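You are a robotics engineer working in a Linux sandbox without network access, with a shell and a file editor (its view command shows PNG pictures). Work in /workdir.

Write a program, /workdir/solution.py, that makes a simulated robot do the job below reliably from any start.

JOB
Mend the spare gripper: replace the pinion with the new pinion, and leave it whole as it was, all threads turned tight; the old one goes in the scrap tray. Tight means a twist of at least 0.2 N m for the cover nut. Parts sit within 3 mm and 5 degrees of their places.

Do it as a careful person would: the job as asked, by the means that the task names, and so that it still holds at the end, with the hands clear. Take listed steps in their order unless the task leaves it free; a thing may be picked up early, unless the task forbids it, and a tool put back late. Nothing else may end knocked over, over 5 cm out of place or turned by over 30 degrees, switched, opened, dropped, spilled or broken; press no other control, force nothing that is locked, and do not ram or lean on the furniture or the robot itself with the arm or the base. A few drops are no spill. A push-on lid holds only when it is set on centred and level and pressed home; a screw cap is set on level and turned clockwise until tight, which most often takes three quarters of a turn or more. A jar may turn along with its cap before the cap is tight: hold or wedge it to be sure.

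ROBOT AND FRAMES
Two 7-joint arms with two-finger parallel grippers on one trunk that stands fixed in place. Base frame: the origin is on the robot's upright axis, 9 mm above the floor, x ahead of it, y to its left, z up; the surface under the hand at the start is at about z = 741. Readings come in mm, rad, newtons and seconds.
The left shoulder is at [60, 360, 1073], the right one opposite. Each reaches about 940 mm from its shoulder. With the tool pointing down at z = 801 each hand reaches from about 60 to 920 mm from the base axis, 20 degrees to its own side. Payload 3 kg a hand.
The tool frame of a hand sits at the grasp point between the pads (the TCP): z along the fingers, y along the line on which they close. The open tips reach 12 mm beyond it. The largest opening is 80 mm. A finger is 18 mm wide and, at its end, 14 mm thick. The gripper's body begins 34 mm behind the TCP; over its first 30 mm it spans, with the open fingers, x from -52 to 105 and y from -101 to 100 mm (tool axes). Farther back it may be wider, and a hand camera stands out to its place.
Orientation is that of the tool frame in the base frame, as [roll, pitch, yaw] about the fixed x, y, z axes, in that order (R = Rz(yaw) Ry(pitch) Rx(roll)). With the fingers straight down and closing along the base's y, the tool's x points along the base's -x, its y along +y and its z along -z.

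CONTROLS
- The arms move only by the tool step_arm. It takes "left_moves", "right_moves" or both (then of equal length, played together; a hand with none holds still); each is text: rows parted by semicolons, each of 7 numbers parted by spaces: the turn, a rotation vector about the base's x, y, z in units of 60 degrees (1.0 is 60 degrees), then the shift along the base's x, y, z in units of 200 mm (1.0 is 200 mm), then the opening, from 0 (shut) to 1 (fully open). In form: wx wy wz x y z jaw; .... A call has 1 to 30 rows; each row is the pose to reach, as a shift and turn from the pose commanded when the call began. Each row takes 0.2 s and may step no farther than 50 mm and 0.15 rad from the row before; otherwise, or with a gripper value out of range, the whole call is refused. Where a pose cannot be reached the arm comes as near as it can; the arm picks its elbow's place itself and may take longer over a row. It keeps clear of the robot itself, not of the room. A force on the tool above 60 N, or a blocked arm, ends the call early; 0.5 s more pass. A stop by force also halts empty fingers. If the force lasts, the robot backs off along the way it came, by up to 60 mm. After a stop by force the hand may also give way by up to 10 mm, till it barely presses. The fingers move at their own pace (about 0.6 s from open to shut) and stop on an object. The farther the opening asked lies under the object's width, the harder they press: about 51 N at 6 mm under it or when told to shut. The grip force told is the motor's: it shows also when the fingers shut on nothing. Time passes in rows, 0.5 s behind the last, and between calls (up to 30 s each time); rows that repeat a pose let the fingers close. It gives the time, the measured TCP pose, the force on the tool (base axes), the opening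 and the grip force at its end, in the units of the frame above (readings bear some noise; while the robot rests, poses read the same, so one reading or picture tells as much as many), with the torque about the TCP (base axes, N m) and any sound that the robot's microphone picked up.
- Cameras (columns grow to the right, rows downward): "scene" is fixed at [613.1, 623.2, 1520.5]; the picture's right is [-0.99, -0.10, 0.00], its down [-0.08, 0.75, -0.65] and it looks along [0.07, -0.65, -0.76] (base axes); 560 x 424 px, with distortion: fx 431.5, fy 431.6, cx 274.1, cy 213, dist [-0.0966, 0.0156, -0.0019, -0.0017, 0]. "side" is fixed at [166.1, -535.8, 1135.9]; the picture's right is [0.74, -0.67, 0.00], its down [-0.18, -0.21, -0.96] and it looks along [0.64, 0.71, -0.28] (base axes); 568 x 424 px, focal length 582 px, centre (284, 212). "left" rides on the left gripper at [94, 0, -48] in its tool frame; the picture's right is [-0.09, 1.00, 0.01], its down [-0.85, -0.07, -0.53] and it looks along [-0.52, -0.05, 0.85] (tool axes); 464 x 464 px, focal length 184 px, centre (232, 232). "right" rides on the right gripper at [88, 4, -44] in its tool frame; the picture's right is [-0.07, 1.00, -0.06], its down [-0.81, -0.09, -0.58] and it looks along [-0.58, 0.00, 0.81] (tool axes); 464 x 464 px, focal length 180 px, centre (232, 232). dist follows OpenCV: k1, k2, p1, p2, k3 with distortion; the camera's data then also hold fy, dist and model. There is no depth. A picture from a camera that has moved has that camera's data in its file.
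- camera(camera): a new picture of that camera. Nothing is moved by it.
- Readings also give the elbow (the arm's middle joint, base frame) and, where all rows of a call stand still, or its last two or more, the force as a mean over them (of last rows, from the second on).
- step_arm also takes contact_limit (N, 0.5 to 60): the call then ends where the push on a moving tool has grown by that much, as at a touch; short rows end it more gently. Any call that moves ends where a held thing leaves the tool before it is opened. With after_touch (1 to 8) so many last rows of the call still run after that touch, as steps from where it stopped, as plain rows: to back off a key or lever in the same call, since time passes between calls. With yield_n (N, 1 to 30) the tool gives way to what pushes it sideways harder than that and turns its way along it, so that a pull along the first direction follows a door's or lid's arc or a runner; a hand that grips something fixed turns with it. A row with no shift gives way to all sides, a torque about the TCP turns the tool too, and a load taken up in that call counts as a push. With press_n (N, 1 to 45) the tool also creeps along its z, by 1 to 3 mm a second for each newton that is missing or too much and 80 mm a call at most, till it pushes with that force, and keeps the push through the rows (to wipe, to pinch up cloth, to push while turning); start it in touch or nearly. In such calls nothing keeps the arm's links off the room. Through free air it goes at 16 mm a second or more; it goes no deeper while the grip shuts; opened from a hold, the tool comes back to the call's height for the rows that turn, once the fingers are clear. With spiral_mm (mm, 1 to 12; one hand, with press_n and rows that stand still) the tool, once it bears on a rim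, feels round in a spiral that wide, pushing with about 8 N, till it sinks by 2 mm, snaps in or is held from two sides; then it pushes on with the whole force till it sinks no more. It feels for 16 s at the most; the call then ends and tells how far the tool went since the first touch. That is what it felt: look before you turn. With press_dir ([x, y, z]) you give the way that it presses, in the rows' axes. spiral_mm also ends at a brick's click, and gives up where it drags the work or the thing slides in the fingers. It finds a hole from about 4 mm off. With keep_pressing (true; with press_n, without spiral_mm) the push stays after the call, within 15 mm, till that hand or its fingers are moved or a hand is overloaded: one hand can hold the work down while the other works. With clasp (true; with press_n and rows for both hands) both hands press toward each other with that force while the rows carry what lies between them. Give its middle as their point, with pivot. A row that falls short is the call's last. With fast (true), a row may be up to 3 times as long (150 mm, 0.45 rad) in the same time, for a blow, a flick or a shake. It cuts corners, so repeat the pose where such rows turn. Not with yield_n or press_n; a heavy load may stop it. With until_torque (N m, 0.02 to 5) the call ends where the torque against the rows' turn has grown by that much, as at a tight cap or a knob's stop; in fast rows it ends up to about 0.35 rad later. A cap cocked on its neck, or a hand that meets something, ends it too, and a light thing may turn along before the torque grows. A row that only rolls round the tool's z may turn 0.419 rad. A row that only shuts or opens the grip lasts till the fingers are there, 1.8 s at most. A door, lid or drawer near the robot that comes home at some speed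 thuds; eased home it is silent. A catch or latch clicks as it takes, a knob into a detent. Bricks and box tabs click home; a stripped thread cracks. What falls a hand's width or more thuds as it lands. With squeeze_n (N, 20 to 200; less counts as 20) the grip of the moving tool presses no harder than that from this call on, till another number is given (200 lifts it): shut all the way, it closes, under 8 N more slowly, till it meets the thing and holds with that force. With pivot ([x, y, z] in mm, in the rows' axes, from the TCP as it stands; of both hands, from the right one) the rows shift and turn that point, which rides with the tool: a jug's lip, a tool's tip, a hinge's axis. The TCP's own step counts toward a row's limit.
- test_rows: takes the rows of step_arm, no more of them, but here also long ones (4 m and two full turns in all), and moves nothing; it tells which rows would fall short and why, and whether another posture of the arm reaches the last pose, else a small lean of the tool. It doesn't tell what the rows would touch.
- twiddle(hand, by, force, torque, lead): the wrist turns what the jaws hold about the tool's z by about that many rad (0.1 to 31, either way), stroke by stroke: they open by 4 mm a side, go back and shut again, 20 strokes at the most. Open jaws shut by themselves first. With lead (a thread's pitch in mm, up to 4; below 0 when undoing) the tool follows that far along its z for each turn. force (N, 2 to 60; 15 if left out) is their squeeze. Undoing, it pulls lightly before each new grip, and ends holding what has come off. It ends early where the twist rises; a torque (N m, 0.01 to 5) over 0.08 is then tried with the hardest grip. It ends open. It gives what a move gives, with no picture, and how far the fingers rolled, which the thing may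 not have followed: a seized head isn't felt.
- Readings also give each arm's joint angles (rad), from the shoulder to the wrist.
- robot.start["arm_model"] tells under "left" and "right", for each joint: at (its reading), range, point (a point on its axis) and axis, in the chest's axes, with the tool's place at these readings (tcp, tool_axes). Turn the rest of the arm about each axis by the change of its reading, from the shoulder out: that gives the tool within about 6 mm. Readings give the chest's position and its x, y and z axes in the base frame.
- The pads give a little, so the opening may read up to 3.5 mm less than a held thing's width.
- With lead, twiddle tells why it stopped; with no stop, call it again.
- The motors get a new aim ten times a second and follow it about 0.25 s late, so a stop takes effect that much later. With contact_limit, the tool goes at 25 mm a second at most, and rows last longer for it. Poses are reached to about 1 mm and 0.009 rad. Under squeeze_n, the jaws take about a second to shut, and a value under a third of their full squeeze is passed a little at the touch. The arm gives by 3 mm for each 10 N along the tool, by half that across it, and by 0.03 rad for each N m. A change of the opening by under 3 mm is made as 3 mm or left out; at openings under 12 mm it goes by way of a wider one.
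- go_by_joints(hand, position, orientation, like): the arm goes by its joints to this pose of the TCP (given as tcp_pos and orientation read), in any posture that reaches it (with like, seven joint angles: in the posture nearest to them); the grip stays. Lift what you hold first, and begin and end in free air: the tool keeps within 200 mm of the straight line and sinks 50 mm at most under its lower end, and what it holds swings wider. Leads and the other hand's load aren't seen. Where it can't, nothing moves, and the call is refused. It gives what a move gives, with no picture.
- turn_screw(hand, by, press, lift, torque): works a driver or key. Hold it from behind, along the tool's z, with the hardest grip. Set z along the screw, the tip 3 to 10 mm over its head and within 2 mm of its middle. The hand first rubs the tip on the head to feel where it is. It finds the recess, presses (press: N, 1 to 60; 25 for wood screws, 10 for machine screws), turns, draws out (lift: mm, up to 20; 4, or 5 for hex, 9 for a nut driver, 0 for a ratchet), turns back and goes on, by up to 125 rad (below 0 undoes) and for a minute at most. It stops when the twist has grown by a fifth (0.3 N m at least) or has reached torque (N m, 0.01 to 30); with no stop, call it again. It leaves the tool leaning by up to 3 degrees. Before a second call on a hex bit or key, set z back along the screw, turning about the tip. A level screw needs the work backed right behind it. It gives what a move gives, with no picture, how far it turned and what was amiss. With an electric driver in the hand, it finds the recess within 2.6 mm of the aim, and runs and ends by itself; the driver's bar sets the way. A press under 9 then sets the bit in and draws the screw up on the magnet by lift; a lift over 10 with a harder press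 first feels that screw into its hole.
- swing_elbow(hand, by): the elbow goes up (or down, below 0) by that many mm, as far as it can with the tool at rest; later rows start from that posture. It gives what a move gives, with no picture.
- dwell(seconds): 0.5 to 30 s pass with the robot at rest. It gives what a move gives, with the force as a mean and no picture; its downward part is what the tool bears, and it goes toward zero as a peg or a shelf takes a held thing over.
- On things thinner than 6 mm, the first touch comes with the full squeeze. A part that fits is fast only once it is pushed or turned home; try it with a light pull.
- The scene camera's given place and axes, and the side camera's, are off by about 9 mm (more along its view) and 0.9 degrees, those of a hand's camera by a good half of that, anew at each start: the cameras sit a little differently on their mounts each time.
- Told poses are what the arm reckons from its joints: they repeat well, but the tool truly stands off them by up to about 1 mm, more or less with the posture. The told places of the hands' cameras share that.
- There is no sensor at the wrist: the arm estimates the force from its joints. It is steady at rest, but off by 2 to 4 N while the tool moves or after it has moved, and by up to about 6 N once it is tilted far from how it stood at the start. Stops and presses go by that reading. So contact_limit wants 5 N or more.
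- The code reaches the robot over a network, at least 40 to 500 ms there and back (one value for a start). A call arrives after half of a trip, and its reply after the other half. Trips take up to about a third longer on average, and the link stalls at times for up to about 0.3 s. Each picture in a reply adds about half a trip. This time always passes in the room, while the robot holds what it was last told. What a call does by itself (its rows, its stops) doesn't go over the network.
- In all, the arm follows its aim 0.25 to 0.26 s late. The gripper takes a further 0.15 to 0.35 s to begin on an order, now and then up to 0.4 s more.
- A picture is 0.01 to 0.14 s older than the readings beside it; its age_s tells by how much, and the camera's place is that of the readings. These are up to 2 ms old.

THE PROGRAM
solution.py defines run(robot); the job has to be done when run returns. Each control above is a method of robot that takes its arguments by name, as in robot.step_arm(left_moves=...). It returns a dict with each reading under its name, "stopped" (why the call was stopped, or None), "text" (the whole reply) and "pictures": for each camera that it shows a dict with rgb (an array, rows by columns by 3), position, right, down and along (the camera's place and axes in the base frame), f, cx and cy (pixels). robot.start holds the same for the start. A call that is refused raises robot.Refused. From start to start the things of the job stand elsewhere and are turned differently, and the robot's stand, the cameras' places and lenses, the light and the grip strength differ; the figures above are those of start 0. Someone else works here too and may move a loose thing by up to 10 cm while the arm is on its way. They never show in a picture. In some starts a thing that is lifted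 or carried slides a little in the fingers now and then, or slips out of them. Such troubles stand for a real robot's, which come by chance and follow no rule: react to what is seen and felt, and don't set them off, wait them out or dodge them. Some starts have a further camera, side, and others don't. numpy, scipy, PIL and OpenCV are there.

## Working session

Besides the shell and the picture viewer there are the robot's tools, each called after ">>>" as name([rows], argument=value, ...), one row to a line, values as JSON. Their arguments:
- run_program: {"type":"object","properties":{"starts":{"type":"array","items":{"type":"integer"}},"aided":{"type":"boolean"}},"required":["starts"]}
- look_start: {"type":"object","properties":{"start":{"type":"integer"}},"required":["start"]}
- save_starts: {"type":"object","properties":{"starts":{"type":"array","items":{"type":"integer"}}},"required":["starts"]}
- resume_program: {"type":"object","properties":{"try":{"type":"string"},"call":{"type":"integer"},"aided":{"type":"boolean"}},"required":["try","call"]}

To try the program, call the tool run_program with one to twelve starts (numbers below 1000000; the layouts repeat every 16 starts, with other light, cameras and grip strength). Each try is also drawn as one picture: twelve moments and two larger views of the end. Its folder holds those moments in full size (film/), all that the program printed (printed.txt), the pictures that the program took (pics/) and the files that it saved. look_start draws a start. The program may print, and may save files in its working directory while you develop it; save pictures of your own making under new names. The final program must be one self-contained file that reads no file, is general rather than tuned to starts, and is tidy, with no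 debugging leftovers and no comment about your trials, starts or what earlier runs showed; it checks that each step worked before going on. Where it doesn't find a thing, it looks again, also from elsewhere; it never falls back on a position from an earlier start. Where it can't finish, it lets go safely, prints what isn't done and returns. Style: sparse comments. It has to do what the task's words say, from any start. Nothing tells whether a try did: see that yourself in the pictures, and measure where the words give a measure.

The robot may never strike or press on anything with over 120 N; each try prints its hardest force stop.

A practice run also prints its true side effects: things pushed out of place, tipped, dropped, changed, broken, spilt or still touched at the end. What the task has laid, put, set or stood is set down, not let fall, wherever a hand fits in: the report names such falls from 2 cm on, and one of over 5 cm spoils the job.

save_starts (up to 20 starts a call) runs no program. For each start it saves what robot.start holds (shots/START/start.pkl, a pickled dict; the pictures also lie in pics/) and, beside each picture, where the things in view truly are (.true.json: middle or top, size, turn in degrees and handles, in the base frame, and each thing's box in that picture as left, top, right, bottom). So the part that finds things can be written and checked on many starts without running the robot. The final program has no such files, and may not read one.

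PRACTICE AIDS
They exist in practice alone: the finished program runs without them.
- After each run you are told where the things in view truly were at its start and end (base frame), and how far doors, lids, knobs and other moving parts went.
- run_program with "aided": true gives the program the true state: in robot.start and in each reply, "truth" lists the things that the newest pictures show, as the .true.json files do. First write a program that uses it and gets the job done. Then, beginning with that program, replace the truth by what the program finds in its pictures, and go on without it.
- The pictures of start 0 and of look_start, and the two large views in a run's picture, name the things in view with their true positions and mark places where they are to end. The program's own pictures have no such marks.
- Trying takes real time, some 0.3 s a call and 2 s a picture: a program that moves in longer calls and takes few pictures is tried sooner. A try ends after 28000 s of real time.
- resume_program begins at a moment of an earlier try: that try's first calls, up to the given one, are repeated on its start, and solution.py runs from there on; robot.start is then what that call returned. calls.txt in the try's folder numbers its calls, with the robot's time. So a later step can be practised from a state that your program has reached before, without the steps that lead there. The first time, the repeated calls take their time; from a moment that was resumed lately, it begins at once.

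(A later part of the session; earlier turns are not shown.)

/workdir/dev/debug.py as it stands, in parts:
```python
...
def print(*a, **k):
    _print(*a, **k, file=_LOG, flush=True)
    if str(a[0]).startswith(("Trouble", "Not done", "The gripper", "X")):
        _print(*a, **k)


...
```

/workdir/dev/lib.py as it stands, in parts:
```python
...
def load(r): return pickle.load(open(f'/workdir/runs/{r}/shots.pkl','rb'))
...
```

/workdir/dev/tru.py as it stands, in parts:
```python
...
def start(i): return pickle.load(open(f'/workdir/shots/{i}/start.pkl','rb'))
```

```bash
cd /workdir; cut -c1-200 runs/021_start33/log.txt | grep -v "< match" | sed -n 1,140p
```

```text
   2  < spot_work  = P([ 637.2 -152.   806. ] [ 0.   0.  -5.4])
   4     TRUE V0 new pinion [379, -340, 757] y132 t0; gear cover [645, -155, 814] y-96 t0; cover nut [650, -105, 818] y-179 t0; cover nut [640, -204, 817] y-96 t0; gripper leaflet [903, -153, 883] y-9
  19  < calibrate left, P([ 637.2 -152.   806. ] [ 0.   0.  -5.4]) = [ 644.8 -155.3  804.7   -0.1    1.    -0.1    0.9    1.2    1.1   -1.5    0.    -0.     0. ]
  36  < calibrate right, P([ 644.8 -155.3  804.7] [ 0.  0. -6.]) = [ 645.2 -154.8  804.2   -0.1    1.     0.1    1.    -1.5    2.2    6.7    0.    -0.     0. ]
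  36  > find_tray  t=57
  42   < spot_tray  = [P([727.5 117.9 766.5] [ 0.   0.  82.9]), [66.2 57.6]]
  44   < spot_tray  = [P([732.8 119.7 766.5] [ 0.   0.  83.1]), [59.8 52. ]]
  44  > find new pinion t=71
  51   < sightings new pinion, [V20, V21, V22], [] = [[ 881.5 -155.4  763.9], [ 808.5 -259.1  764.2], [ 802.4 -288.8  759.6]]
  53      TRUE V23 gripper leaflet [921, -151, 883] y-94 t0
  57      TRUE V25 gripper leaflet [927, -149, 883] y-94 t0
  57   < locate right, new pinion, [ 881.5 -155.4  763.9] = False
  63   < locate right, new pinion, [ 808.5 -259.1  764.2] = False
  69   < locate right, new pinion, [ 802.4 -288.8  759.6] = False
  76   < sightings new pinion, [V32, V33, V34], [] = [[ 612.1 -246.8  753.1], [ 603.8 -110.4  794.9]]
  83   < locate right, new pinion, [ 612.1 -246.8  753.1] = False
  89   < locate right, new pinion, [ 603.8 -110.4  794.9] = False
  99   < sightings new pinion, [V41, V42, V43, V44, V45], [] = [[ 379.2 -340.1  757.8], [ 552.2 -167.2  804.9], [ 828.6 -278.1  758.6]]
 105   < locate right, new pinion, [ 379.2 -340.1  757.8] = True
 105  > remove_nut -1 t=218
 105   < sits right cover nut, P([ 639.8 -204.6  809.8] [ 0.   0.  -6.1]), 8.80 = True
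 105   < strokes right, right cover nut, [ 639.8 -204.6  809.8] = [0, -0.94, 1.46]
 189   > put_aside right t=427
 189    < free_spot right cover nut, [ 639.8 -204.6  848.9], [right], 45 = [ 600.  -335.   746.5]
 190       ~ right {} every row is in reach None F None T None w None
X let fall right cover nut [ -12.3 -109.    -3.4]
 191     ! set_down Failed('test drop')
 191    ! put_aside Failed('test drop')
 191   ! remove_nut Failed('test drop')
Trouble: test drop
 191  > make_safe  t=430
 194  > remove_nut -1 t=436
 194   > find right cover nut t=436
 196      TRUE V49 cover nut [632, -240, 762] y3 t0
 202    < sightings right cover nut, [V49, V50, V51, V52], arr = [[ 631.8 -240.4  762. ]]
 210    < locate right, right cover nut, [ 631.8 -240.4  762. ] = True
 210   < sits right cover nut, P([ 639.8 -204.6  809.8] [ 0.   0.  -6.1]), 8.80 = False
 210   > pick right cover nut t=492
 218    < locate right, right cover nut = True
 218    < upright_grasp right, right cover nut, 0.00 = None
 219       ~ right {} every row is in reach None F None T None w None
 219    < any_grasp right, right cover nut = P([ 631.4 -242.4  771. ] [ -0.  -14.4  80. ])
 223    < grip right, right cover nut, P([ 631.4 -242.4  771. ] [ -0.  -14.4  80. ]), 36.11, 9 = True
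 223   < pick  = right
 223   > put_aside right t=519
 223    < free_spot right cover nut, [ 631.4 -242.4  781. ], [right], 45 = [ 600.  -335.   746.5]
 224       ~ right {} every row is in reach None F None T None w None
 226        ~ right {'contact_limit': 6.0} stopped in row 14 (right hand): touch [604.1, -334.8, 765.9] F [1.1, -1.9, 0.1] T [0.44, 0.26, 0.12] w 25.4
 226     < lower right, P([ 603.6 -335.4  765.9] [ 0.  14.6 -6. ]) = 0.03
 228    < set_down right, [ 600.  -335.   746.5] = True
 228  > remove_nut 1 t=530
 228   < sits left cover nut, P([ 650.5 -104.9  809.8] [ 0.   0.  -6.1]), 8.80 = True
 228   < strokes right, left cover nut, [ 650.5 -104.9  809.8] = [0, -0.79, 1.61]
 300   > put_aside right t=714
 300    < free_spot left cover nut, [ 650.5 -104.8  848.9], [right], 45 = [615.   40.  746.5]
 301       ~ right {} every row is in reach None F None T None w None
 303        ~ right {'contact_limit': 6.0} stopped in row 14 (right hand): touch [615.1, 40.1, 763.5] F [1.8, -2.3, 0.4] T [0.37, 0.2, -0.09] w 25.9
 303     < lower right, P([615.   40.1 764. ] [ 0.  0. -6.]) = -0.49
 305    < set_down right, [615.   40.  746.5] = True
 305  > remove_cover  t=725
 305   > pick cover t=725
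 308       TRUE V61 cover nut [615, 40, 754] y-70 t0; cover nut [591, -334, 754] y-82 t0
 312    < locate right, cover = True
 312    < upright_grasp right, cover, 0.00 = P([ 645.1 -154.8  823.1] [ 0.  0. -6.])
 316    < grip right, cover, P([ 645.1 -154.8  823.1] [ 0.  0. -6.]), 38.87, 27.37 = True
 316   < pick  = right
 316   > put_aside right t=746
 316    < free_spot cover, [ 645.1 -154.8  845.1], [right], 45 = [ 420.  -155.   746.5]
 317       ~ right {} every row is in reach None F None T None w None
 319        ~ right {'contact_limit': 6.0} stopped in row 15 (right hand): touch [421.1, -154.2, 766.1] F [1.7, -2.2, -0.2] T [0.53, 0.1, 0.0] w 30.2
 319     < lower right, P([ 420.2 -155.   767.1] [-0.   0.1 -6. ]) = -1.03
 321    < set_down right, [ 420.  -155.   746.5] = True
 321  > scrap_pinion  t=757
 321   > find_tray  t=757
 324      TRUE V64 gear cover [421, -154, 757] y-96 t0
 324    < spot_tray  = [P([733.1 119.5 766.5] [ 0.   0.  82.9]), [59.7 51.7]]
 324   > pick old pinion, [733.1 119.5 766.5] t=765
 326       TRUE V65 pinion [645, -155, 802] y-96 t0
 330    < locate left, old pinion = True
 330    < upright_grasp left, old pinion, 0.00 = P([ 644.6 -155.4  816.4] [ 0.  0. -6.])
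X let fall old pinion [0.1 0.1 8.8]
 334     ! grip Failed('test drop')
 334    ! pick Failed('test drop')
 334   ! scrap_pinion Failed('test drop')
Trouble: test drop
 334  > make_safe  t=786
 342  > scrap_pinion  t=803
 342   > find old pinion t=803
 350    < sightings old pinion, [V68, V69, V70, V71], arr = [[ 645.2 -155.2  802.4], [ 442.3 -106.9  755.5], [701.9 150.8 766.1]]
 356    < locate right, old pinion, [ 645.2 -155.2  802.4] = True
 356   > find_tray  t=853
 359    < spot_tray  = [P([732.9 119.4 766.5] [ 0.  0. 83.]), [59.8 51.7]]
 359   > pick old pinion, [732.9 119.4 766.5] t=862
 365    < locate left, old pinion = True
 365    < upright_grasp left, old pinion, 0.00 = None
 365    < any_grasp left, old pinion = None
 365    < any_grasp right, old pinion = None
 365    ! pick Failed('the old pinion lies where it cannot be gripped')
 365   ! scrap_pinion Failed('the old pinion lies where it cannot be gripped')
Trouble: the old pinion lies where it cannot be gripped
 365  > make_safe  t=872
 366  > scrap_pinion  t=883
 366   > find_tray  t=883
 368    < spot_tray  = [P([732.9 119.6 766.5] [ 0.   0.  82.9]), [59.8 51.7]]
 368   > pick old pinion, [732.9 119.6 766.5] t=888
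 374    < locate left, old pinion = True
 374    < upright_grasp left, old pinion, 0.00 = P([ 644.8 -156.   816.2] [ 0.  0. -6.])
 378    < grip left, old pinion, P([ 644.8 -156.   816.2] [ 0.  0. -6.]), 26.33, 14.83 = True
 378   < pick  = left
 380     TRUE V83 pinion [732, 120, 827] y-91 t0 rel[ 0.7  0.4 14.1]
 380   < spot_tray  = [P([734.2 119.7 766.5] [ 0.   0.  82.9]), [61.3 54.8]]
 381      ~ left {} every row is in reach None F None T None w None
 383       ~ left {'contact_limit': 6.0} stopped in row 15 (left hand): touch [733.1, 119.9, 774.4] F [-1.0, -0.7, 2.7] T [0.01, -0.29, 0.21] w 17.3
 383    < lower left, P([733.  119.6 775.2] [ 0.  -0.1 -6. ]) = -0.75
 385   < set_down left, [732.9 119.6 750.5] = True
 387      TRUE V84 pinion [733, 120, 761] y-97 t0; scrap tray [733, 120, 759] y-97 t0
 391   < locate left, old pinion = True
 391   > find_tray  t=931
 393    < spot_tray  = [P([733.4 119.2 766.5] [ 0.   0.  82.9]), [59.8 51.7]]
 393  > fit new pinion, -13.50, 30 t=936
 393   < sits new pinion, P([ 645.2 -154.8  791.2] [ 0.   0.  -6.1]) = False
 393   > pick new pinion, [ 645.  -155.   804.4] t=936
 400    < locate right, new pinion = True
 400    < upright_grasp right, new pinion, 0.00 = P([ 379.1 -340.4  772. ] [ 0.  0. -6.])
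 404    < grip right, new pinion, P([ 379.1 -340.4  772. ] [ 0.  0. -6.]), 26.33, 14.83 = True
 404   < pick  = right
 404   > insert right, P([ 645.2 -154.8  791.2] [ 0.   0.  -6.1]), 30 t=957
 406        TRUE V91 new pinion [645, -154, 832] y144 t0 rel[ 0.4  0.2 15. ]
 406     < check_grip right = None
 406    < bring right, P([ 645.2 -154.8  791.2] [ 0.   0.  -6.1]), 30 = P([ 645.2 -154.7  816.8] [-0.1  0.   5.9])
 407       ~ right {'contact_limit': 6.0} stopped in row 12 (right hand): touch [645.2, -154.2, 834.5] F [1.5, -1.9, 0.1] T [0.35, 0.3, -0.12] w 17.0
 408       ~ right {'contact_limit': 6.0} stopped in row 3 (right hand): touch [645.1, -154.2, 834.4] F [1.8, -1.9, -0.5] T [0.4, 0.33, -0.05] w 17.0
 408    < lower right, P([ 645.2 -154.7  816.8] [-0.1  0.   5.9]) = 17.64
 409      ~ right {'press_n': 10, 'spiral_mm': 4, 'press_dir': [0, 0, -1]} the right tool went since the first touch: [-0.2, -0.2, -18.2] | stopped in row 3 (right hand): it sank and bears again, or i
 413      TRUE V92 new pinion [645, -154, 802] y144 t0
 417   < locate right, new pinion = True
 417   < sits new pinion, P([ 645.2 -154.8  791.2] [ 0.   0.  -6.1]), 2.50 = True
 417  > fit cover, 0, 24 t=981
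 417   < sits cover, P([ 645.2 -154.8  804.2] [ 0.   0.  -6.1]) = False
 417   > pick cover, [ 645.  -155.   804.4] t=981
```

```bash
cd /workdir; cut -c1-330 runs/021_start43/log.txt | grep -v "< match" | sed -n '1,3p;/fit new pinion/,$p' | head -90; cut -c1-200 runs/021_start33/log.txt | grep -v "< match" | sed -n 160,200p
```

```text
   2  < spot_work  = P([644.9   9.4 806. ] [ 0.   0.  -2.4])
   4     TRUE V0 new pinion [583, -98, 771] y105 t0; gear cover [637, 15, 829] y-91 t0; cover nut [637, 66, 832] y-91 t0; cover nut [636, -36, 832] y-91 t0; gripper leaflet [870, 80, 899] y-89 t0; scrap tray [659, 293, 773] y-113 t0
  19  < calibrate left, P([644.9   9.4 806. ] [ 0.   0.  -2.4]) = [636.9  14.7 819.2  -0.    1.    0.2   0.1   1.9  -2.9 -10.3   0.    0.   -0. ]
 268  > fit new pinion, -13.50, 30 t=634
 268   < sits new pinion, P([636.9  14.7 805.9] [ 0.   0.  -0.9]) = False
 268   > pick new pinion, [636.8  14.7 818.9] t=634
 275    < locate right, new pinion = True
 275    < upright_grasp right, new pinion, 0.00 = P([583.3 -98.3 785.4] [ 0.   0.  39.1])
 279    < grip right, new pinion, P([583.3 -98.3 785.4] [ 0.   0.  39.1]), 26.68, 15.18 = True
 279   < pick  = right
 279   > insert right, P([636.8  14.7 805.4] [ 0.   0.  -0.8]), 30 t=658
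X let fall new pinion [-28.4 -63.5  22.3]
 280     ! bring Failed('test drop')
 280    ! insert Failed('test drop')
 280   ! fit Failed('test drop')
Trouble: test drop
 280  > make_safe  t=661
 285  > fit new pinion, -13.50, 30 t=674
 285   > find new pinion t=674
 293    < sightings new pinion, [V41, V42, V43, V44], arr = [[475.3  95.  769.4]]
 300    < locate left, new pinion, [475.3  95.  769.4] = True
 300   < sits new pinion, P([636.9  14.7 805.9] [ 0.   0.  -0.9]) = False
 300   > pick new pinion, [636.8  14.7 818.9] t=732
 306    < locate left, new pinion = True
 306    < upright_grasp left, new pinion, 0.00 = None
 307       ~ left {} every row is in reach None F None T None w None
 307    < any_grasp left, new pinion = P([476.6  94.5 780.6] [  0.    1.  -66.4])
 311    < grip left, new pinion, P([476.6  94.5 780.6] [  0.    1.  -66.4]), 43.21, 9 = True
 311    > put_aside left, [left, right] t=755
 311     < free_spot new pinion, [ 489.8   70.1 1073. ], [left, right], 60 = [456.8 164.7 759.9]
 312        ~ left {} every row is in reach None F None T None w None
 314         ~ left {'contact_limit': 6.0} stopped in row 13 (left hand): touch [452.0, 164.6, 781.6] F [-0.2, 0.0, 0.2] T [-0.11, -0.1, -0.11] w 31.9
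 314      < lower left, P([451.8 164.7 782. ] [  0.  -29.8  -0.9]) = -0.39
 316     < set_down left, [456.8 164.7 759.9] = True
 323    < locate left, new pinion = True
 323    < upright_grasp left, new pinion, 0.00 = None
 324       ~ left {} every row is in reach None F None T None w None
 324    < any_grasp left, new pinion = P([469.9 165.3 779.8] [ 0.   8.8 -4.5])
 328    < grip left, new pinion, P([469.9 165.3 779.8] [ 0.   8.8 -4.5]), 43.21, 9 = True
 328    > put_aside left, [left, right] t=787
 328     < free_spot new pinion, [ 489.8   70.1 1073. ], [left, right], 60 = [456.8 164.7 759.9]
 329        ~ left {} left hand would fall short: row 15 (row 15: joint 5 at its end (1 is at the shoulder); short by 1.0 mm and 0.105 rad; another posture of the arm reaches the last pose) None F None T None w None
 330        ~ left {} left hand would fall short: row 14, 15, 16 (row 14: joint 5 at its end (1 is at the shoulder); short by 1.0 mm and 0.279 rad; no clear posture reaches the last pose from here; it does with the tool turned by [0.122, -0.07, 0.209] rad about the base axes) None F None T None w None
 331        ~ left {} left hand would fall short: row 14, 15 (row 14: joint 5 at its end (1 is at the shoulder); short by 0.0 mm and 0.524 rad; another posture of the arm reaches the last pose) None F None T None w None
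 332        ~ left {} every row is in reach None F None T None w None
 334         ~ left {'contact_limit': 6.0} stopped in row 13 (left hand): touch [448.9, 162.8, 779.7] F [-0.7, 1.1, 0.7] T [-0.25, -0.28, -0.32] w 32.5
 334      < lower left, P([449.2 162.8 780. ] [   0.    55.  -165.9]) = -0.28
 336     < set_down left, [456.8 164.7 759.9] = True
 340       TRUE V54 new pinion [452, 169, 773] y99 t126
 344    < locate left, new pinion = True
 344    < upright_grasp left, new pinion, 0.00 = None
 345       ~ left {} every row is in reach None F None T None w None
 345    < any_grasp left, new pinion = P([449.1 168.2 780.6] [  0.  -22.1 177.4])
 349    < grip left, new pinion, P([449.1 168.2 780.6] [  0.  -22.1 177.4]), 43.21, 9 = True
 349    > put_aside left, [left, right] t=830
 349     < free_spot new pinion, [ 489.8   70.1 1073. ], [left, right], 60 = [456.8 164.7 759.9]
 350        ~ left {} left hand would fall short: row 12, 13 (row 12: joint 7 at its end (1 is at the shoulder); short by 1.0 mm and 0.942 rad; another posture of the arm reaches the last pose) None F None T None w None
 351        ~ left {} every row is in reach None F None T None w None
 352        ~ left {} stopped in row 11 (left hand): the held thing left the tool; the commanded pose is now the measured one [453.6, 166.2, 799.1] F [0.1, 0.3, 0.5] T [-0.08, -0.11, 0.05] w 0.0
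 352      ! set_down Failed('the new pinion slipped out of the fingers')
 352     ! put_aside Failed('the new pinion slipped out of the fingers')
 352    ! pick Failed('the new pinion slipped out of the fingers')
 352   ! fit Failed('the new pinion slipped out of the fingers')
Trouble: the new pinion slipped out of the fingers
 352  > make_safe  t=834
 355  > fit new pinion, -13.50, 30 t=841
 355   > find new pinion t=841
 357      TRUE V57 new pinion [450, 181, 773] y168 t126
 363    < sightings new pinion, [V57, V58, V59, V60], arr = [[451.1 180.8 774.7], [823.3  95.6 784.3], [854.8  30.4 773.6]]
 369    < locate left, new pinion, [451.1 180.8 774.7] = True
 369   < sits new pinion, P([636.9  14.7 805.9] [ 0.   0.  -0.9]) = False
 369   > pick new pinion, [636.8  14.7 818.9] t=896
 375    < locate left, new pinion = True
 375    < upright_grasp left, new pinion, 0.00 = None
 376       ~ left {} every row is in reach None F None T None w None
 376    < any_grasp left, new pinion = P([449.1 179.7 781. ] [   0.   -29.8 -131.2])
 380    < grip left, new pinion, P([449.1 179.7 781. ] [   0.   -29.8 -131.2]), 43.21, 9 = True
 380    > put_aside left, [left, right] t=919
 380     < free_spot new pinion, [ 489.8   70.1 1073. ], [left, right], 60 = [456.8 164.7 759.9]
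 381        ~ left {} every row is in reach None F None T None w None
 382        ~ left {} the left forearm leant on something, up to 68 N | stopped in row 1 (left hand): the arm was blocked (forearm on something outside); the commanded pose is now the measured one [448.8, 180.9, 791.4] F [1.9, -0.1, -0.2] T [-0.23, -0.17, 0.01] w 31.6
 382      ! set_down Failed('the left arm did not get there: stopped in row 1 (left hand): the arm was blocked (forearm on something outside); the commanded pose is now the measured one')
 382     ! put_aside Failed('the left arm did not get there: stopped in row 1 (left hand): the arm was blocked (forearm on something outside); the commanded pose is now the measured one')
 382    ! pick Failed('the left arm did not get there: stopped in row 1 (left hand): the arm was blocked (forearm on something outside); the commanded pose is now the measured one')
 382   ! fit Failed('the left arm did not get there: stopped in row 1 (left hand): the arm was blocked (forearm on something outside); the commanded pose is now the measured one')
Trouble: the left arm did not get there: stopped in row 1 (left hand): the arm was blocked (forearm on something outside); the commanded pose is now the measured one
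 382  > make_safe  t=922
 383   > put_aside left t=924
 383    < free_spot new pinion, [ 489.8   70.1 1073. ], [left, right], 60 = [456.8 164.7 759.9]
 384       ~ left {} every row is in reach None F None T None w None
 444     < upright_grasp right, right cover nut, 0 = P([ 591.4 -334.3  763. ] [ 0.  0. -6.])
 448     < grip right, right cover nut, P([ 591.4 -334.3  763. ] [ 0.  0. -6.]), 35.11, 23.61 = True
 448    < pick  = right
X let fall right cover nut [-12.  -95.9  13.6]
 449     ! bring Failed('test drop')
 449    ! start_thread Failed('test drop')
 449   ! fit_nut Failed('test drop')
Trouble: test drop
 449  > make_safe  t=1047
 452  > fit_nut -1 t=1052
 452   > find right cover nut t=1052
 454      TRUE V105 cover nut [608, -348, 754] y43 t180
 460    < sightings right cover nut, [V105, V106, V107, V108], arr = [[ 607.4 -347.7  753.7]]
 466    < locate right, right cover nut, [ 607.4 -347.7  753.7] = True
 466   < sits right cover nut, P([ 639.8 -204.6  809.8] [ 0.   0.  -6.1]), 8.80 = False
 466   > start_thread right, right cover nut, [ 639.8 -204.6  809.8] t=1100
 466    < strokes right, right cover nut, [ 639.8 -204.6  809.8] = [0, -0.94, 1.46]
 466    > pick right cover nut, [ 639.8 -204.6  809.8], right, 0 t=1100
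 472     < locate right, right cover nut = True
 472     < upright_grasp right, right cover nut, 0 = None
 473        ~ right {} every row is in reach None F None T None w None
 473     < any_grasp right, right cover nut = P([ 608.1 -347.9  761.4] [0.  1.  9.7])
 477     < grip right, right cover nut, P([ 608.1 -347.9  761.4] [0.  1.  9.7]), 36.11, 9 = True
 477     > put_aside right, [left, right] t=1121
 477      < free_spot right cover nut, [ 489.8  -70.  1073. ], [left, right], 60 = [480.  -50.  746.5]
 478         ~ right {} every row is in reach None F None T None w None
 480          ~ right {'contact_limit': 6.0} stopped in row 14 (right hand): touch [482.2, -44.3, 764.5] F [1.3, -3.1, 0.8] T [0.52, -0.12, -0.17] w 25.9
 480       < lower right, P([482.1 -44.5 765.3] [ 0. 55. 69.]) = -0.80
 482      < set_down right, [480.  -50.  746.5] = True
 489     < locate right, right cover nut = True
 489     < upright_grasp right, right cover nut, 0 = None
 490        ~ right {} every row is in reach None F None T None w None
 490     < any_grasp right, right cover nut = P([470.6 -66.9 761.6] [-0.   1.  -6.2])
 494     < grip right, right cover nut, P([470.6 -66.9 761.6] [-0.   1.  -6.2]), 36.11, 9 = True
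 494     > put_aside right, [left, right] t=1154
 494      < free_spot right cover nut, [ 489.8  -70.  1073. ], [left, right], 60 = [480.  -50.  746.5]
 495         ~ right {} every row is in reach None F None T None w None
 497          ~ right {'contact_limit': 6.0} stopped in row 14 (right hand): touch [482.6, -44.1, 764.9] F [0.7, -2.5, 0.6] T [0.45, 0.08, -0.23] w 25.7
 497       < lower right, P([482.2 -44.2 765.7] [ 0. 55. 69.]) = -0.80
 499      < set_down right, [480.  -50.  746.5] = True
 502        TRUE V118 cover nut [476, -60, 754] y136 t180
```

```bash
cd /workdir; python -c "
import pickle,json
s=pickle.load(open('shots/0/start.pkl','rb'))
print(json.dumps(s['arm_model'],default=lambda a:list(a))[:3000])
"; ls shots | tr '\n' ' '
```

```text
{"left": {"at": [0.12305, -0.15708, 0.10943, 2.21988, 0.0192, 1.07861, 0.21886], "range": [[-2.86234, 2.86234], [-1.72788, 1.72788], [-2.86234, 2.86234], [0.10472, 3.03687], [-2.86234, 2.86234], [-0.57596, 3.12414], [-3.64774, 2.07694]], "point": [[60.0, 360.0, 0.0], [60.0, 360.0, 0.0], [10.9, 366.1, 312.1], [90.2, 347.2, 324.9], [457.9, 262.6, 215.9], [457.9, 262.6, 215.9], [543.7, 243.3, 108.9]], "axis": [[0.0, 0.0, -1.0], [0.1227, 0.9924, 0.0], [0.1553, -0.0192, -0.9877], [0.2289, 0.9733, 0.0171], [-0.8594, 0.1938, 0.4732], [0.2201, 0.9755, 0.0001], [0.0006, -0.0003, 1.0]], "slides": [false, false, false, false, false, false, false], "tcp": [543.6, 243.3, 8.9], "tool_axes": [[-1.0, 0.0031, 0.0006], [0.0031, 1.0, 0.0003], [-0.0006, 0.0003, -1.0]]}, "right": {"at": [0.30421, 0.24609, 0.07435, 1.86942, -0.02182, 1.02748, 0.38851], "range": [[-2.86234, 2.86234], [-1.72788, 1.72788], [-2.86234, 2.86234], [0.10472, 3.03687], [-2.86234, 2.86234], [-0.57596, 3.12414], [-3.64774, 2.07694]], "point": [[60.0, -360.0, 0.0], [60.0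, -360.0, 0.0], [133.4, -336.9, 306.5], [207.7, -307.2, 286.4], [552.2, -168.6, 158.4], [552.2, -168.6, 158.4], [633.6, -135.4, 51.3]], "axis": [[0.0, 0.0, 1.0], [-0.2995, 0.9541, 0.0], [0.2324, 0.0729, 0.9699], [-0.3675, 0.9298, 0.0181], [0.7923, 0.3232, -0.5174], [-0.378, 0.9258, -0.0005], [-0.0003, -0.0007, -1.0]], "slides": [false, false, false, false, false, false, false], "tcp": [633.6, -135.4, -48.7], "tool_axes": [[-1.0, 0.0009, 0.0003], [0.0009, 1.0, -0.0007], [-0.0003, -0.0007, -1.0]]}}
0 1 10 1009 11 12 13 14 15 16 17 18 19 2 20 2010 21 22 23 24 25 26 27 28 29 3 30 3001 31 4 4003 5 6 7 8 9 
```

```bash
cd /workdir; cat > solution.py <<'E'
import numpy as np
def run(robot):
    s=robot.start
    def sh(s,t):
        print(t,{k:s[k] for k in ("left_tcp_pos","left_orientation","left_joint angles","left_elbow")}, s.get("stopped"))
    sh(s,'start')
    robot.camera(camera="scene")
    o=robot.swing_elbow(hand="left",by=100); sh(o,'swing'); print(o["text"][-400:])
    o=robot.swing_elbow(hand="left",by=300); sh(o,'swing'); print(o["text"][-400:])
    robot.camera(camera="scene")
E
sed -n 375,384p runs/021_start43/calls.txt | cut -c1-150
```

```text
375 908.2 s camera
376 910.2 s test_rows
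377 912.9 s step_arm
378 915.6 s step_arm
379 917.3 s step_arm
380 919.0 s step_arm
381 919.5 s test_rows
382 921.8 s step_arm
383 923.9 s step_arm
384 924.5 s test_rows
```

>>> resume_program(try="021_start43", call=380)

```text
start 43: the program ran to its end; ended at 923 s after 4 calls; force stops 0; side effects: gr pinion is still touched; picture: runs/022_start43/film.png
truly, at the start (base frame, mm): new pinion middle [583.0, -98.0, 771.0], turned 105.0 degrees; gear cover middle [637.0, 15.0, 829.0], turned -91.0 degrees; cover nut middle [637.0, 66.0, 832.0], turned -91.0 degrees; cover nut middle [636.0, -36.0, 832.0], turned -91.0 degrees; scrap tray inside top [659.0, 293.0, 764.0], turned -113.0 degrees; scrap tray middle [659.0, 293.0, 773.0], turned -113.0 degrees
truly, at the end (base frame, mm): new pinion middle [450.0, 181.0, 783.0], turned 168.0 degrees; gear cover middle [412.0, 15.0, 771.0], turned -91.0 degrees; cover nut middle [547.0, 195.0, 768.0], turned -146.0 degrees; cover nut middle [621.0, -180.0, 768.0], turned 160.0 degrees; pinion middle [660.0, 293.0, 775.0], turned -90.0 degrees; scrap tray inside top [660.0, 293.0, 764.0], turned -113.0 degrees; scrap tray middle [660.0, 293.0, 773.0], turned -113.0 degrees; gripper leaflet middle [870.0, 80.0, 899.0], turned -89.0 degrees
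start {'left_tcp_pos': [448.8, 179.8, 790.4], 'left_orientation': [-3.136, 0.524, 0.855], 'left_joint angles': [-0.646, 0.571, 0.86, 2.468, 0.042, 0.562, -2.136], 'left_elbow': [270.0, 440.0, 1309.9]} None
swing {'left_tcp_pos': [449.0, 179.4, 790.8], 'left_orientation': [-3.138, 0.522, 0.854], 'left_joint angles': [-0.173, 0.401, 0.463, 2.445, 0.508, 0.635, -2.466], 'left_elbow': [255.1, 357.0, 1335.0]} None
ht_tcp_pos: [349.4, -429.9, 1043.4]
right_orientation: [3.141, 0.003, 3.136]
right_force: [-0.9, 0.2, 0.5]
right_torque: [-0.01, -0.12, 0.04]
right_width: 80.0
right_finger_force: 0.1
right_joint angles: [-0.599, -0.848, 0.351, 2.838, 0.291, 1.134, -0.482]
right_elbow: [-78.0, -232.2, 1339.8]
chest position: [-0.2, 0.0, 1073.0]
chest axes: [[1.0, 0.0, 0.0], [0.0, 1.0, 0.0001], [0.0, -0.0001, 1.0]]
swing {'left_tcp_pos': [448.8, 179.6, 790.5], 'left_orientation': [-3.136, 0.524, 0.855], 'left_joint angles': [-0.175, 0.401, 0.464, 2.445, 0.506, 0.634, -2.466], 'left_elbow': [255.1, 357.0, 1335.0]} None
ow 1
right_tcp_pos: [349.4, -429.8, 1043.4]
right_orientation: [3.14, 0.003, 3.136]
right_force: [-0.8, 0.3, 0.6]
right_torque: [-0.02, -0.12, 0.04]
right_width: 80.0
right_finger_force: 0.0
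right_joint angles: [-0.599, -0.848, 0.351, 2.838, 0.291, 1.134, -0.482]
right_elbow: [-78.0, -232.2, 1339.8]
chest position: [-0.2, 0.1, 1073.0]
chest axes: [[1.0, 0.0, 0.0], [0.0, 1.0, 0.0], [0.0, 0.0, 1.0]]
```

```bash
cd /workdir; for s in 34 36; do echo == $s; cut -c1-220 runs/021_start$s/log.txt | grep -v "< match" | grep -B14 -m1 "cannot be gripped"; sed -n 4p runs/021_start$s/log.txt|cut -c1-200; done; grep -h "X let fall" -A9 runs/021_*/log.txt | grep -E "X let|TRUE" | cut -c1-150 | head -70
```

```text
== 34
Trouble: test drop
 368  > make_safe  t=805
 371  > fit_nut -1 t=810
 371   > find right cover nut t=810
 379    < sightings right cover nut, [V75, V76, V77, V78], arr = [[561.9 -93.5 758.8]]
 387    < locate right, right cover nut, [561.9 -93.5 758.8] = True
 387   < sits right cover nut, P([645.3 -77.9 812. ] [0. 0. 5.]), 8.80 = False
 387   > start_thread right, right cover nut, [645.3 -77.9 812. ] t=857
 387    < strokes right, right cover nut, [645.3 -77.9 812. ] = [0, -0.75, 1.65]
 387    > pick right cover nut, [645.3 -77.9 812. ], right, 0 t=857
 395     < locate right, right cover nut = True
 395     < upright_grasp right, right cover nut, 0 = None
 395     < any_grasp right, right cover nut = None
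 395     < any_grasp left, right cover nut = None
 395     ! pick Failed('the right cover nut lies where it cannot be gripped')
  36  < calibrate right, P([640.9 -30.4 806. ] [0.  0.  5.2]) = [641.1 -30.1 806.7   0.1   0.9   1.2   1.3  -2.5  -1.8  -4.8   0.    0.    0. ]
== 36
 239   ! remove_nut Failed('test drop')
Trouble: test drop
 239  > make_safe  t=504
 245  > remove_nut 1 t=512
 245   > find left cover nut t=512
 247      TRUE V26 cover nut [599, 75, 757] y-130 t0; cover nut [657, -176, 757] y-27 t0; scrap tray [570, 178, 762] y-75 t0
 253    < sightings left cover nut, [V26, V27, V28, V29], arr = [[599.   75.6 755.9]]
 261    < locate left, left cover nut, [599.   75.6 755.9] = True
 261   < sits left cover nut, P([654.9  70.6 814.1] [0.  0.  1.9]), 8.80 = False
 261   > pick left cover nut t=548
 271    < locate left, left cover nut = True
 271    < upright_grasp left, left cover nut, 0.00 = None
 271    < any_grasp left, left cover nut = None
 271    < any_grasp right, left cover nut = None
 271    ! pick Failed('the left cover nut lies where it cannot be gripped')
  36  < calibrate right, P([656.7  18.6 808.3] [0.  0.  1.9]) = [656.5  19.  807.9   0.    1.    2.4   0.1  -0.2   2.4   0.1  -0.   -0.    0. ]
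X let fall right cover nut [ -17.8 -175.3  -27.7]
 137      TRUE V26 cover nut [672, -73, 750] y79 t0
X let fall left cover nut [-58.2 124.  -19.7]
 241      TRUE V36 cover nut [640, 205, 750] y97 t0; cover nut [673, -114, 750] y19 t0
X let fall left cover nut [-0.1 53.7 19.3]
 503      TRUE V83 cover nut [710, 135, 823] y-157 t0
X let fall right cover nut [ -12.3 -109.    -3.4]
 196      TRUE V49 cover nut [632, -240, 762] y3 t0
X let fall old pinion [0.1 0.1 8.8]
X let fall right cover nut [-12.  -95.9  13.6]
 454      TRUE V105 cover nut [608, -348, 754] y43 t180
X let fall left cover nut [-54.1 123.1 -21.8]
 211      TRUE V26 cover nut [582, 84, 759] y90 t0; cover nut [491, -105, 759] y-101 t0
X let fall cover [-89.1  41.8   2.1]
 323      TRUE V58 gear cover [511, 14, 762] y-90 t0
X let fall right cover nut [-96.9 -56.1   0.5]
X let fall left cover nut [-98.6 154.9 -35.1]
 213      TRUE V26 cover nut [636, 50, 762] y-22 t0; cover nut [682, -279, 762] y-55 t0
X let fall cover [-78.5 -79.   12.4]
 261       TRUE V39 gear cover [517, -382, 764] y-106 t0; pinion [697, -84, 814] y-90 t0
X let fall old pinion [-3.1 33.8 24. ]
 312      TRUE V53 pinion [698, -58, 817] y97 t144
X let fall left cover nut [-101.5   51.4    0.1]
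 247      TRUE V26 cover nut [599, 75, 757] y-130 t0; cover nut [657, -176, 757] y-27 t0; scrap tray [570, 178, 762] y-75 t0
X let fall right cover nut [ -16.7 -144.9  -35.7]
 118      TRUE V26 cover nut [663, -201, 756] y23 t0
X let fall new pinion [ 20.  -57.2  24.1]
 273      TRUE V51 new pinion [705, -167, 766] y110 t0
X let fall cover [-111.4 -116.    -0.7]
 328      TRUE V70 gear cover [547, -195, 758] y-97 t0
X let fall cover [-78.5 -98.    6.9]
 215       TRUE V29 gear cover [531, -178, 763] y-107 t0; pinion [672, -35, 811] y-94 t0
X let fall new pinion [ 54.4 -89.5  11. ]
 287      TRUE V51 new pinion [721, -219, 763] y89 t0
X let fall left cover nut [-50.1 122.  -16.6]
 504      TRUE V82 cover nut [614, 122, 760] y-27 t0
X let fall old pinion [ 2.8 84.4 23.2]
 297      TRUE V33 pinion [732, -58, 801] y114 t120
X let fall right cover nut [ -20.7 -193.7  -42.6]
 160      TRUE V26 cover nut [697, -193, 756] y-113 t0
X let fall cover [-120.4    5.2    1.3]
 384      TRUE V64 gear cover [541, -39, 758] y-83 t0
X let fall left cover nut [-34.4  93.4  16.8]
 603      TRUE V88 cover nut [635, 84, 756] y-68 t0
X let fall left cover nut [-21.8 198.7 -45.6]
 292      TRUE V26 cover nut [755, 308, 765] y-95 t0; cover nut [635, -9, 765] y26 t0
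X let fall cover [-90.   94.1   3. ]
 337       TRUE V39 gear cover [708, 212, 795] y-69 t24; pinion [801, 112, 816] y-83 t0
X let fall right cover nut [-45.6 -67.1  18.5]
 453      TRUE V75 cover nut [744, 26, 765] y46 t0
X let fall left cover nut [-39.8 105.9  14.4]
 225      TRUE V26 cover nut [726, -1, 772] y-131 t0; cover nut [737, -290, 764] y170 t0
X let fall new pinion [-28.4 -63.5  22.3]
```

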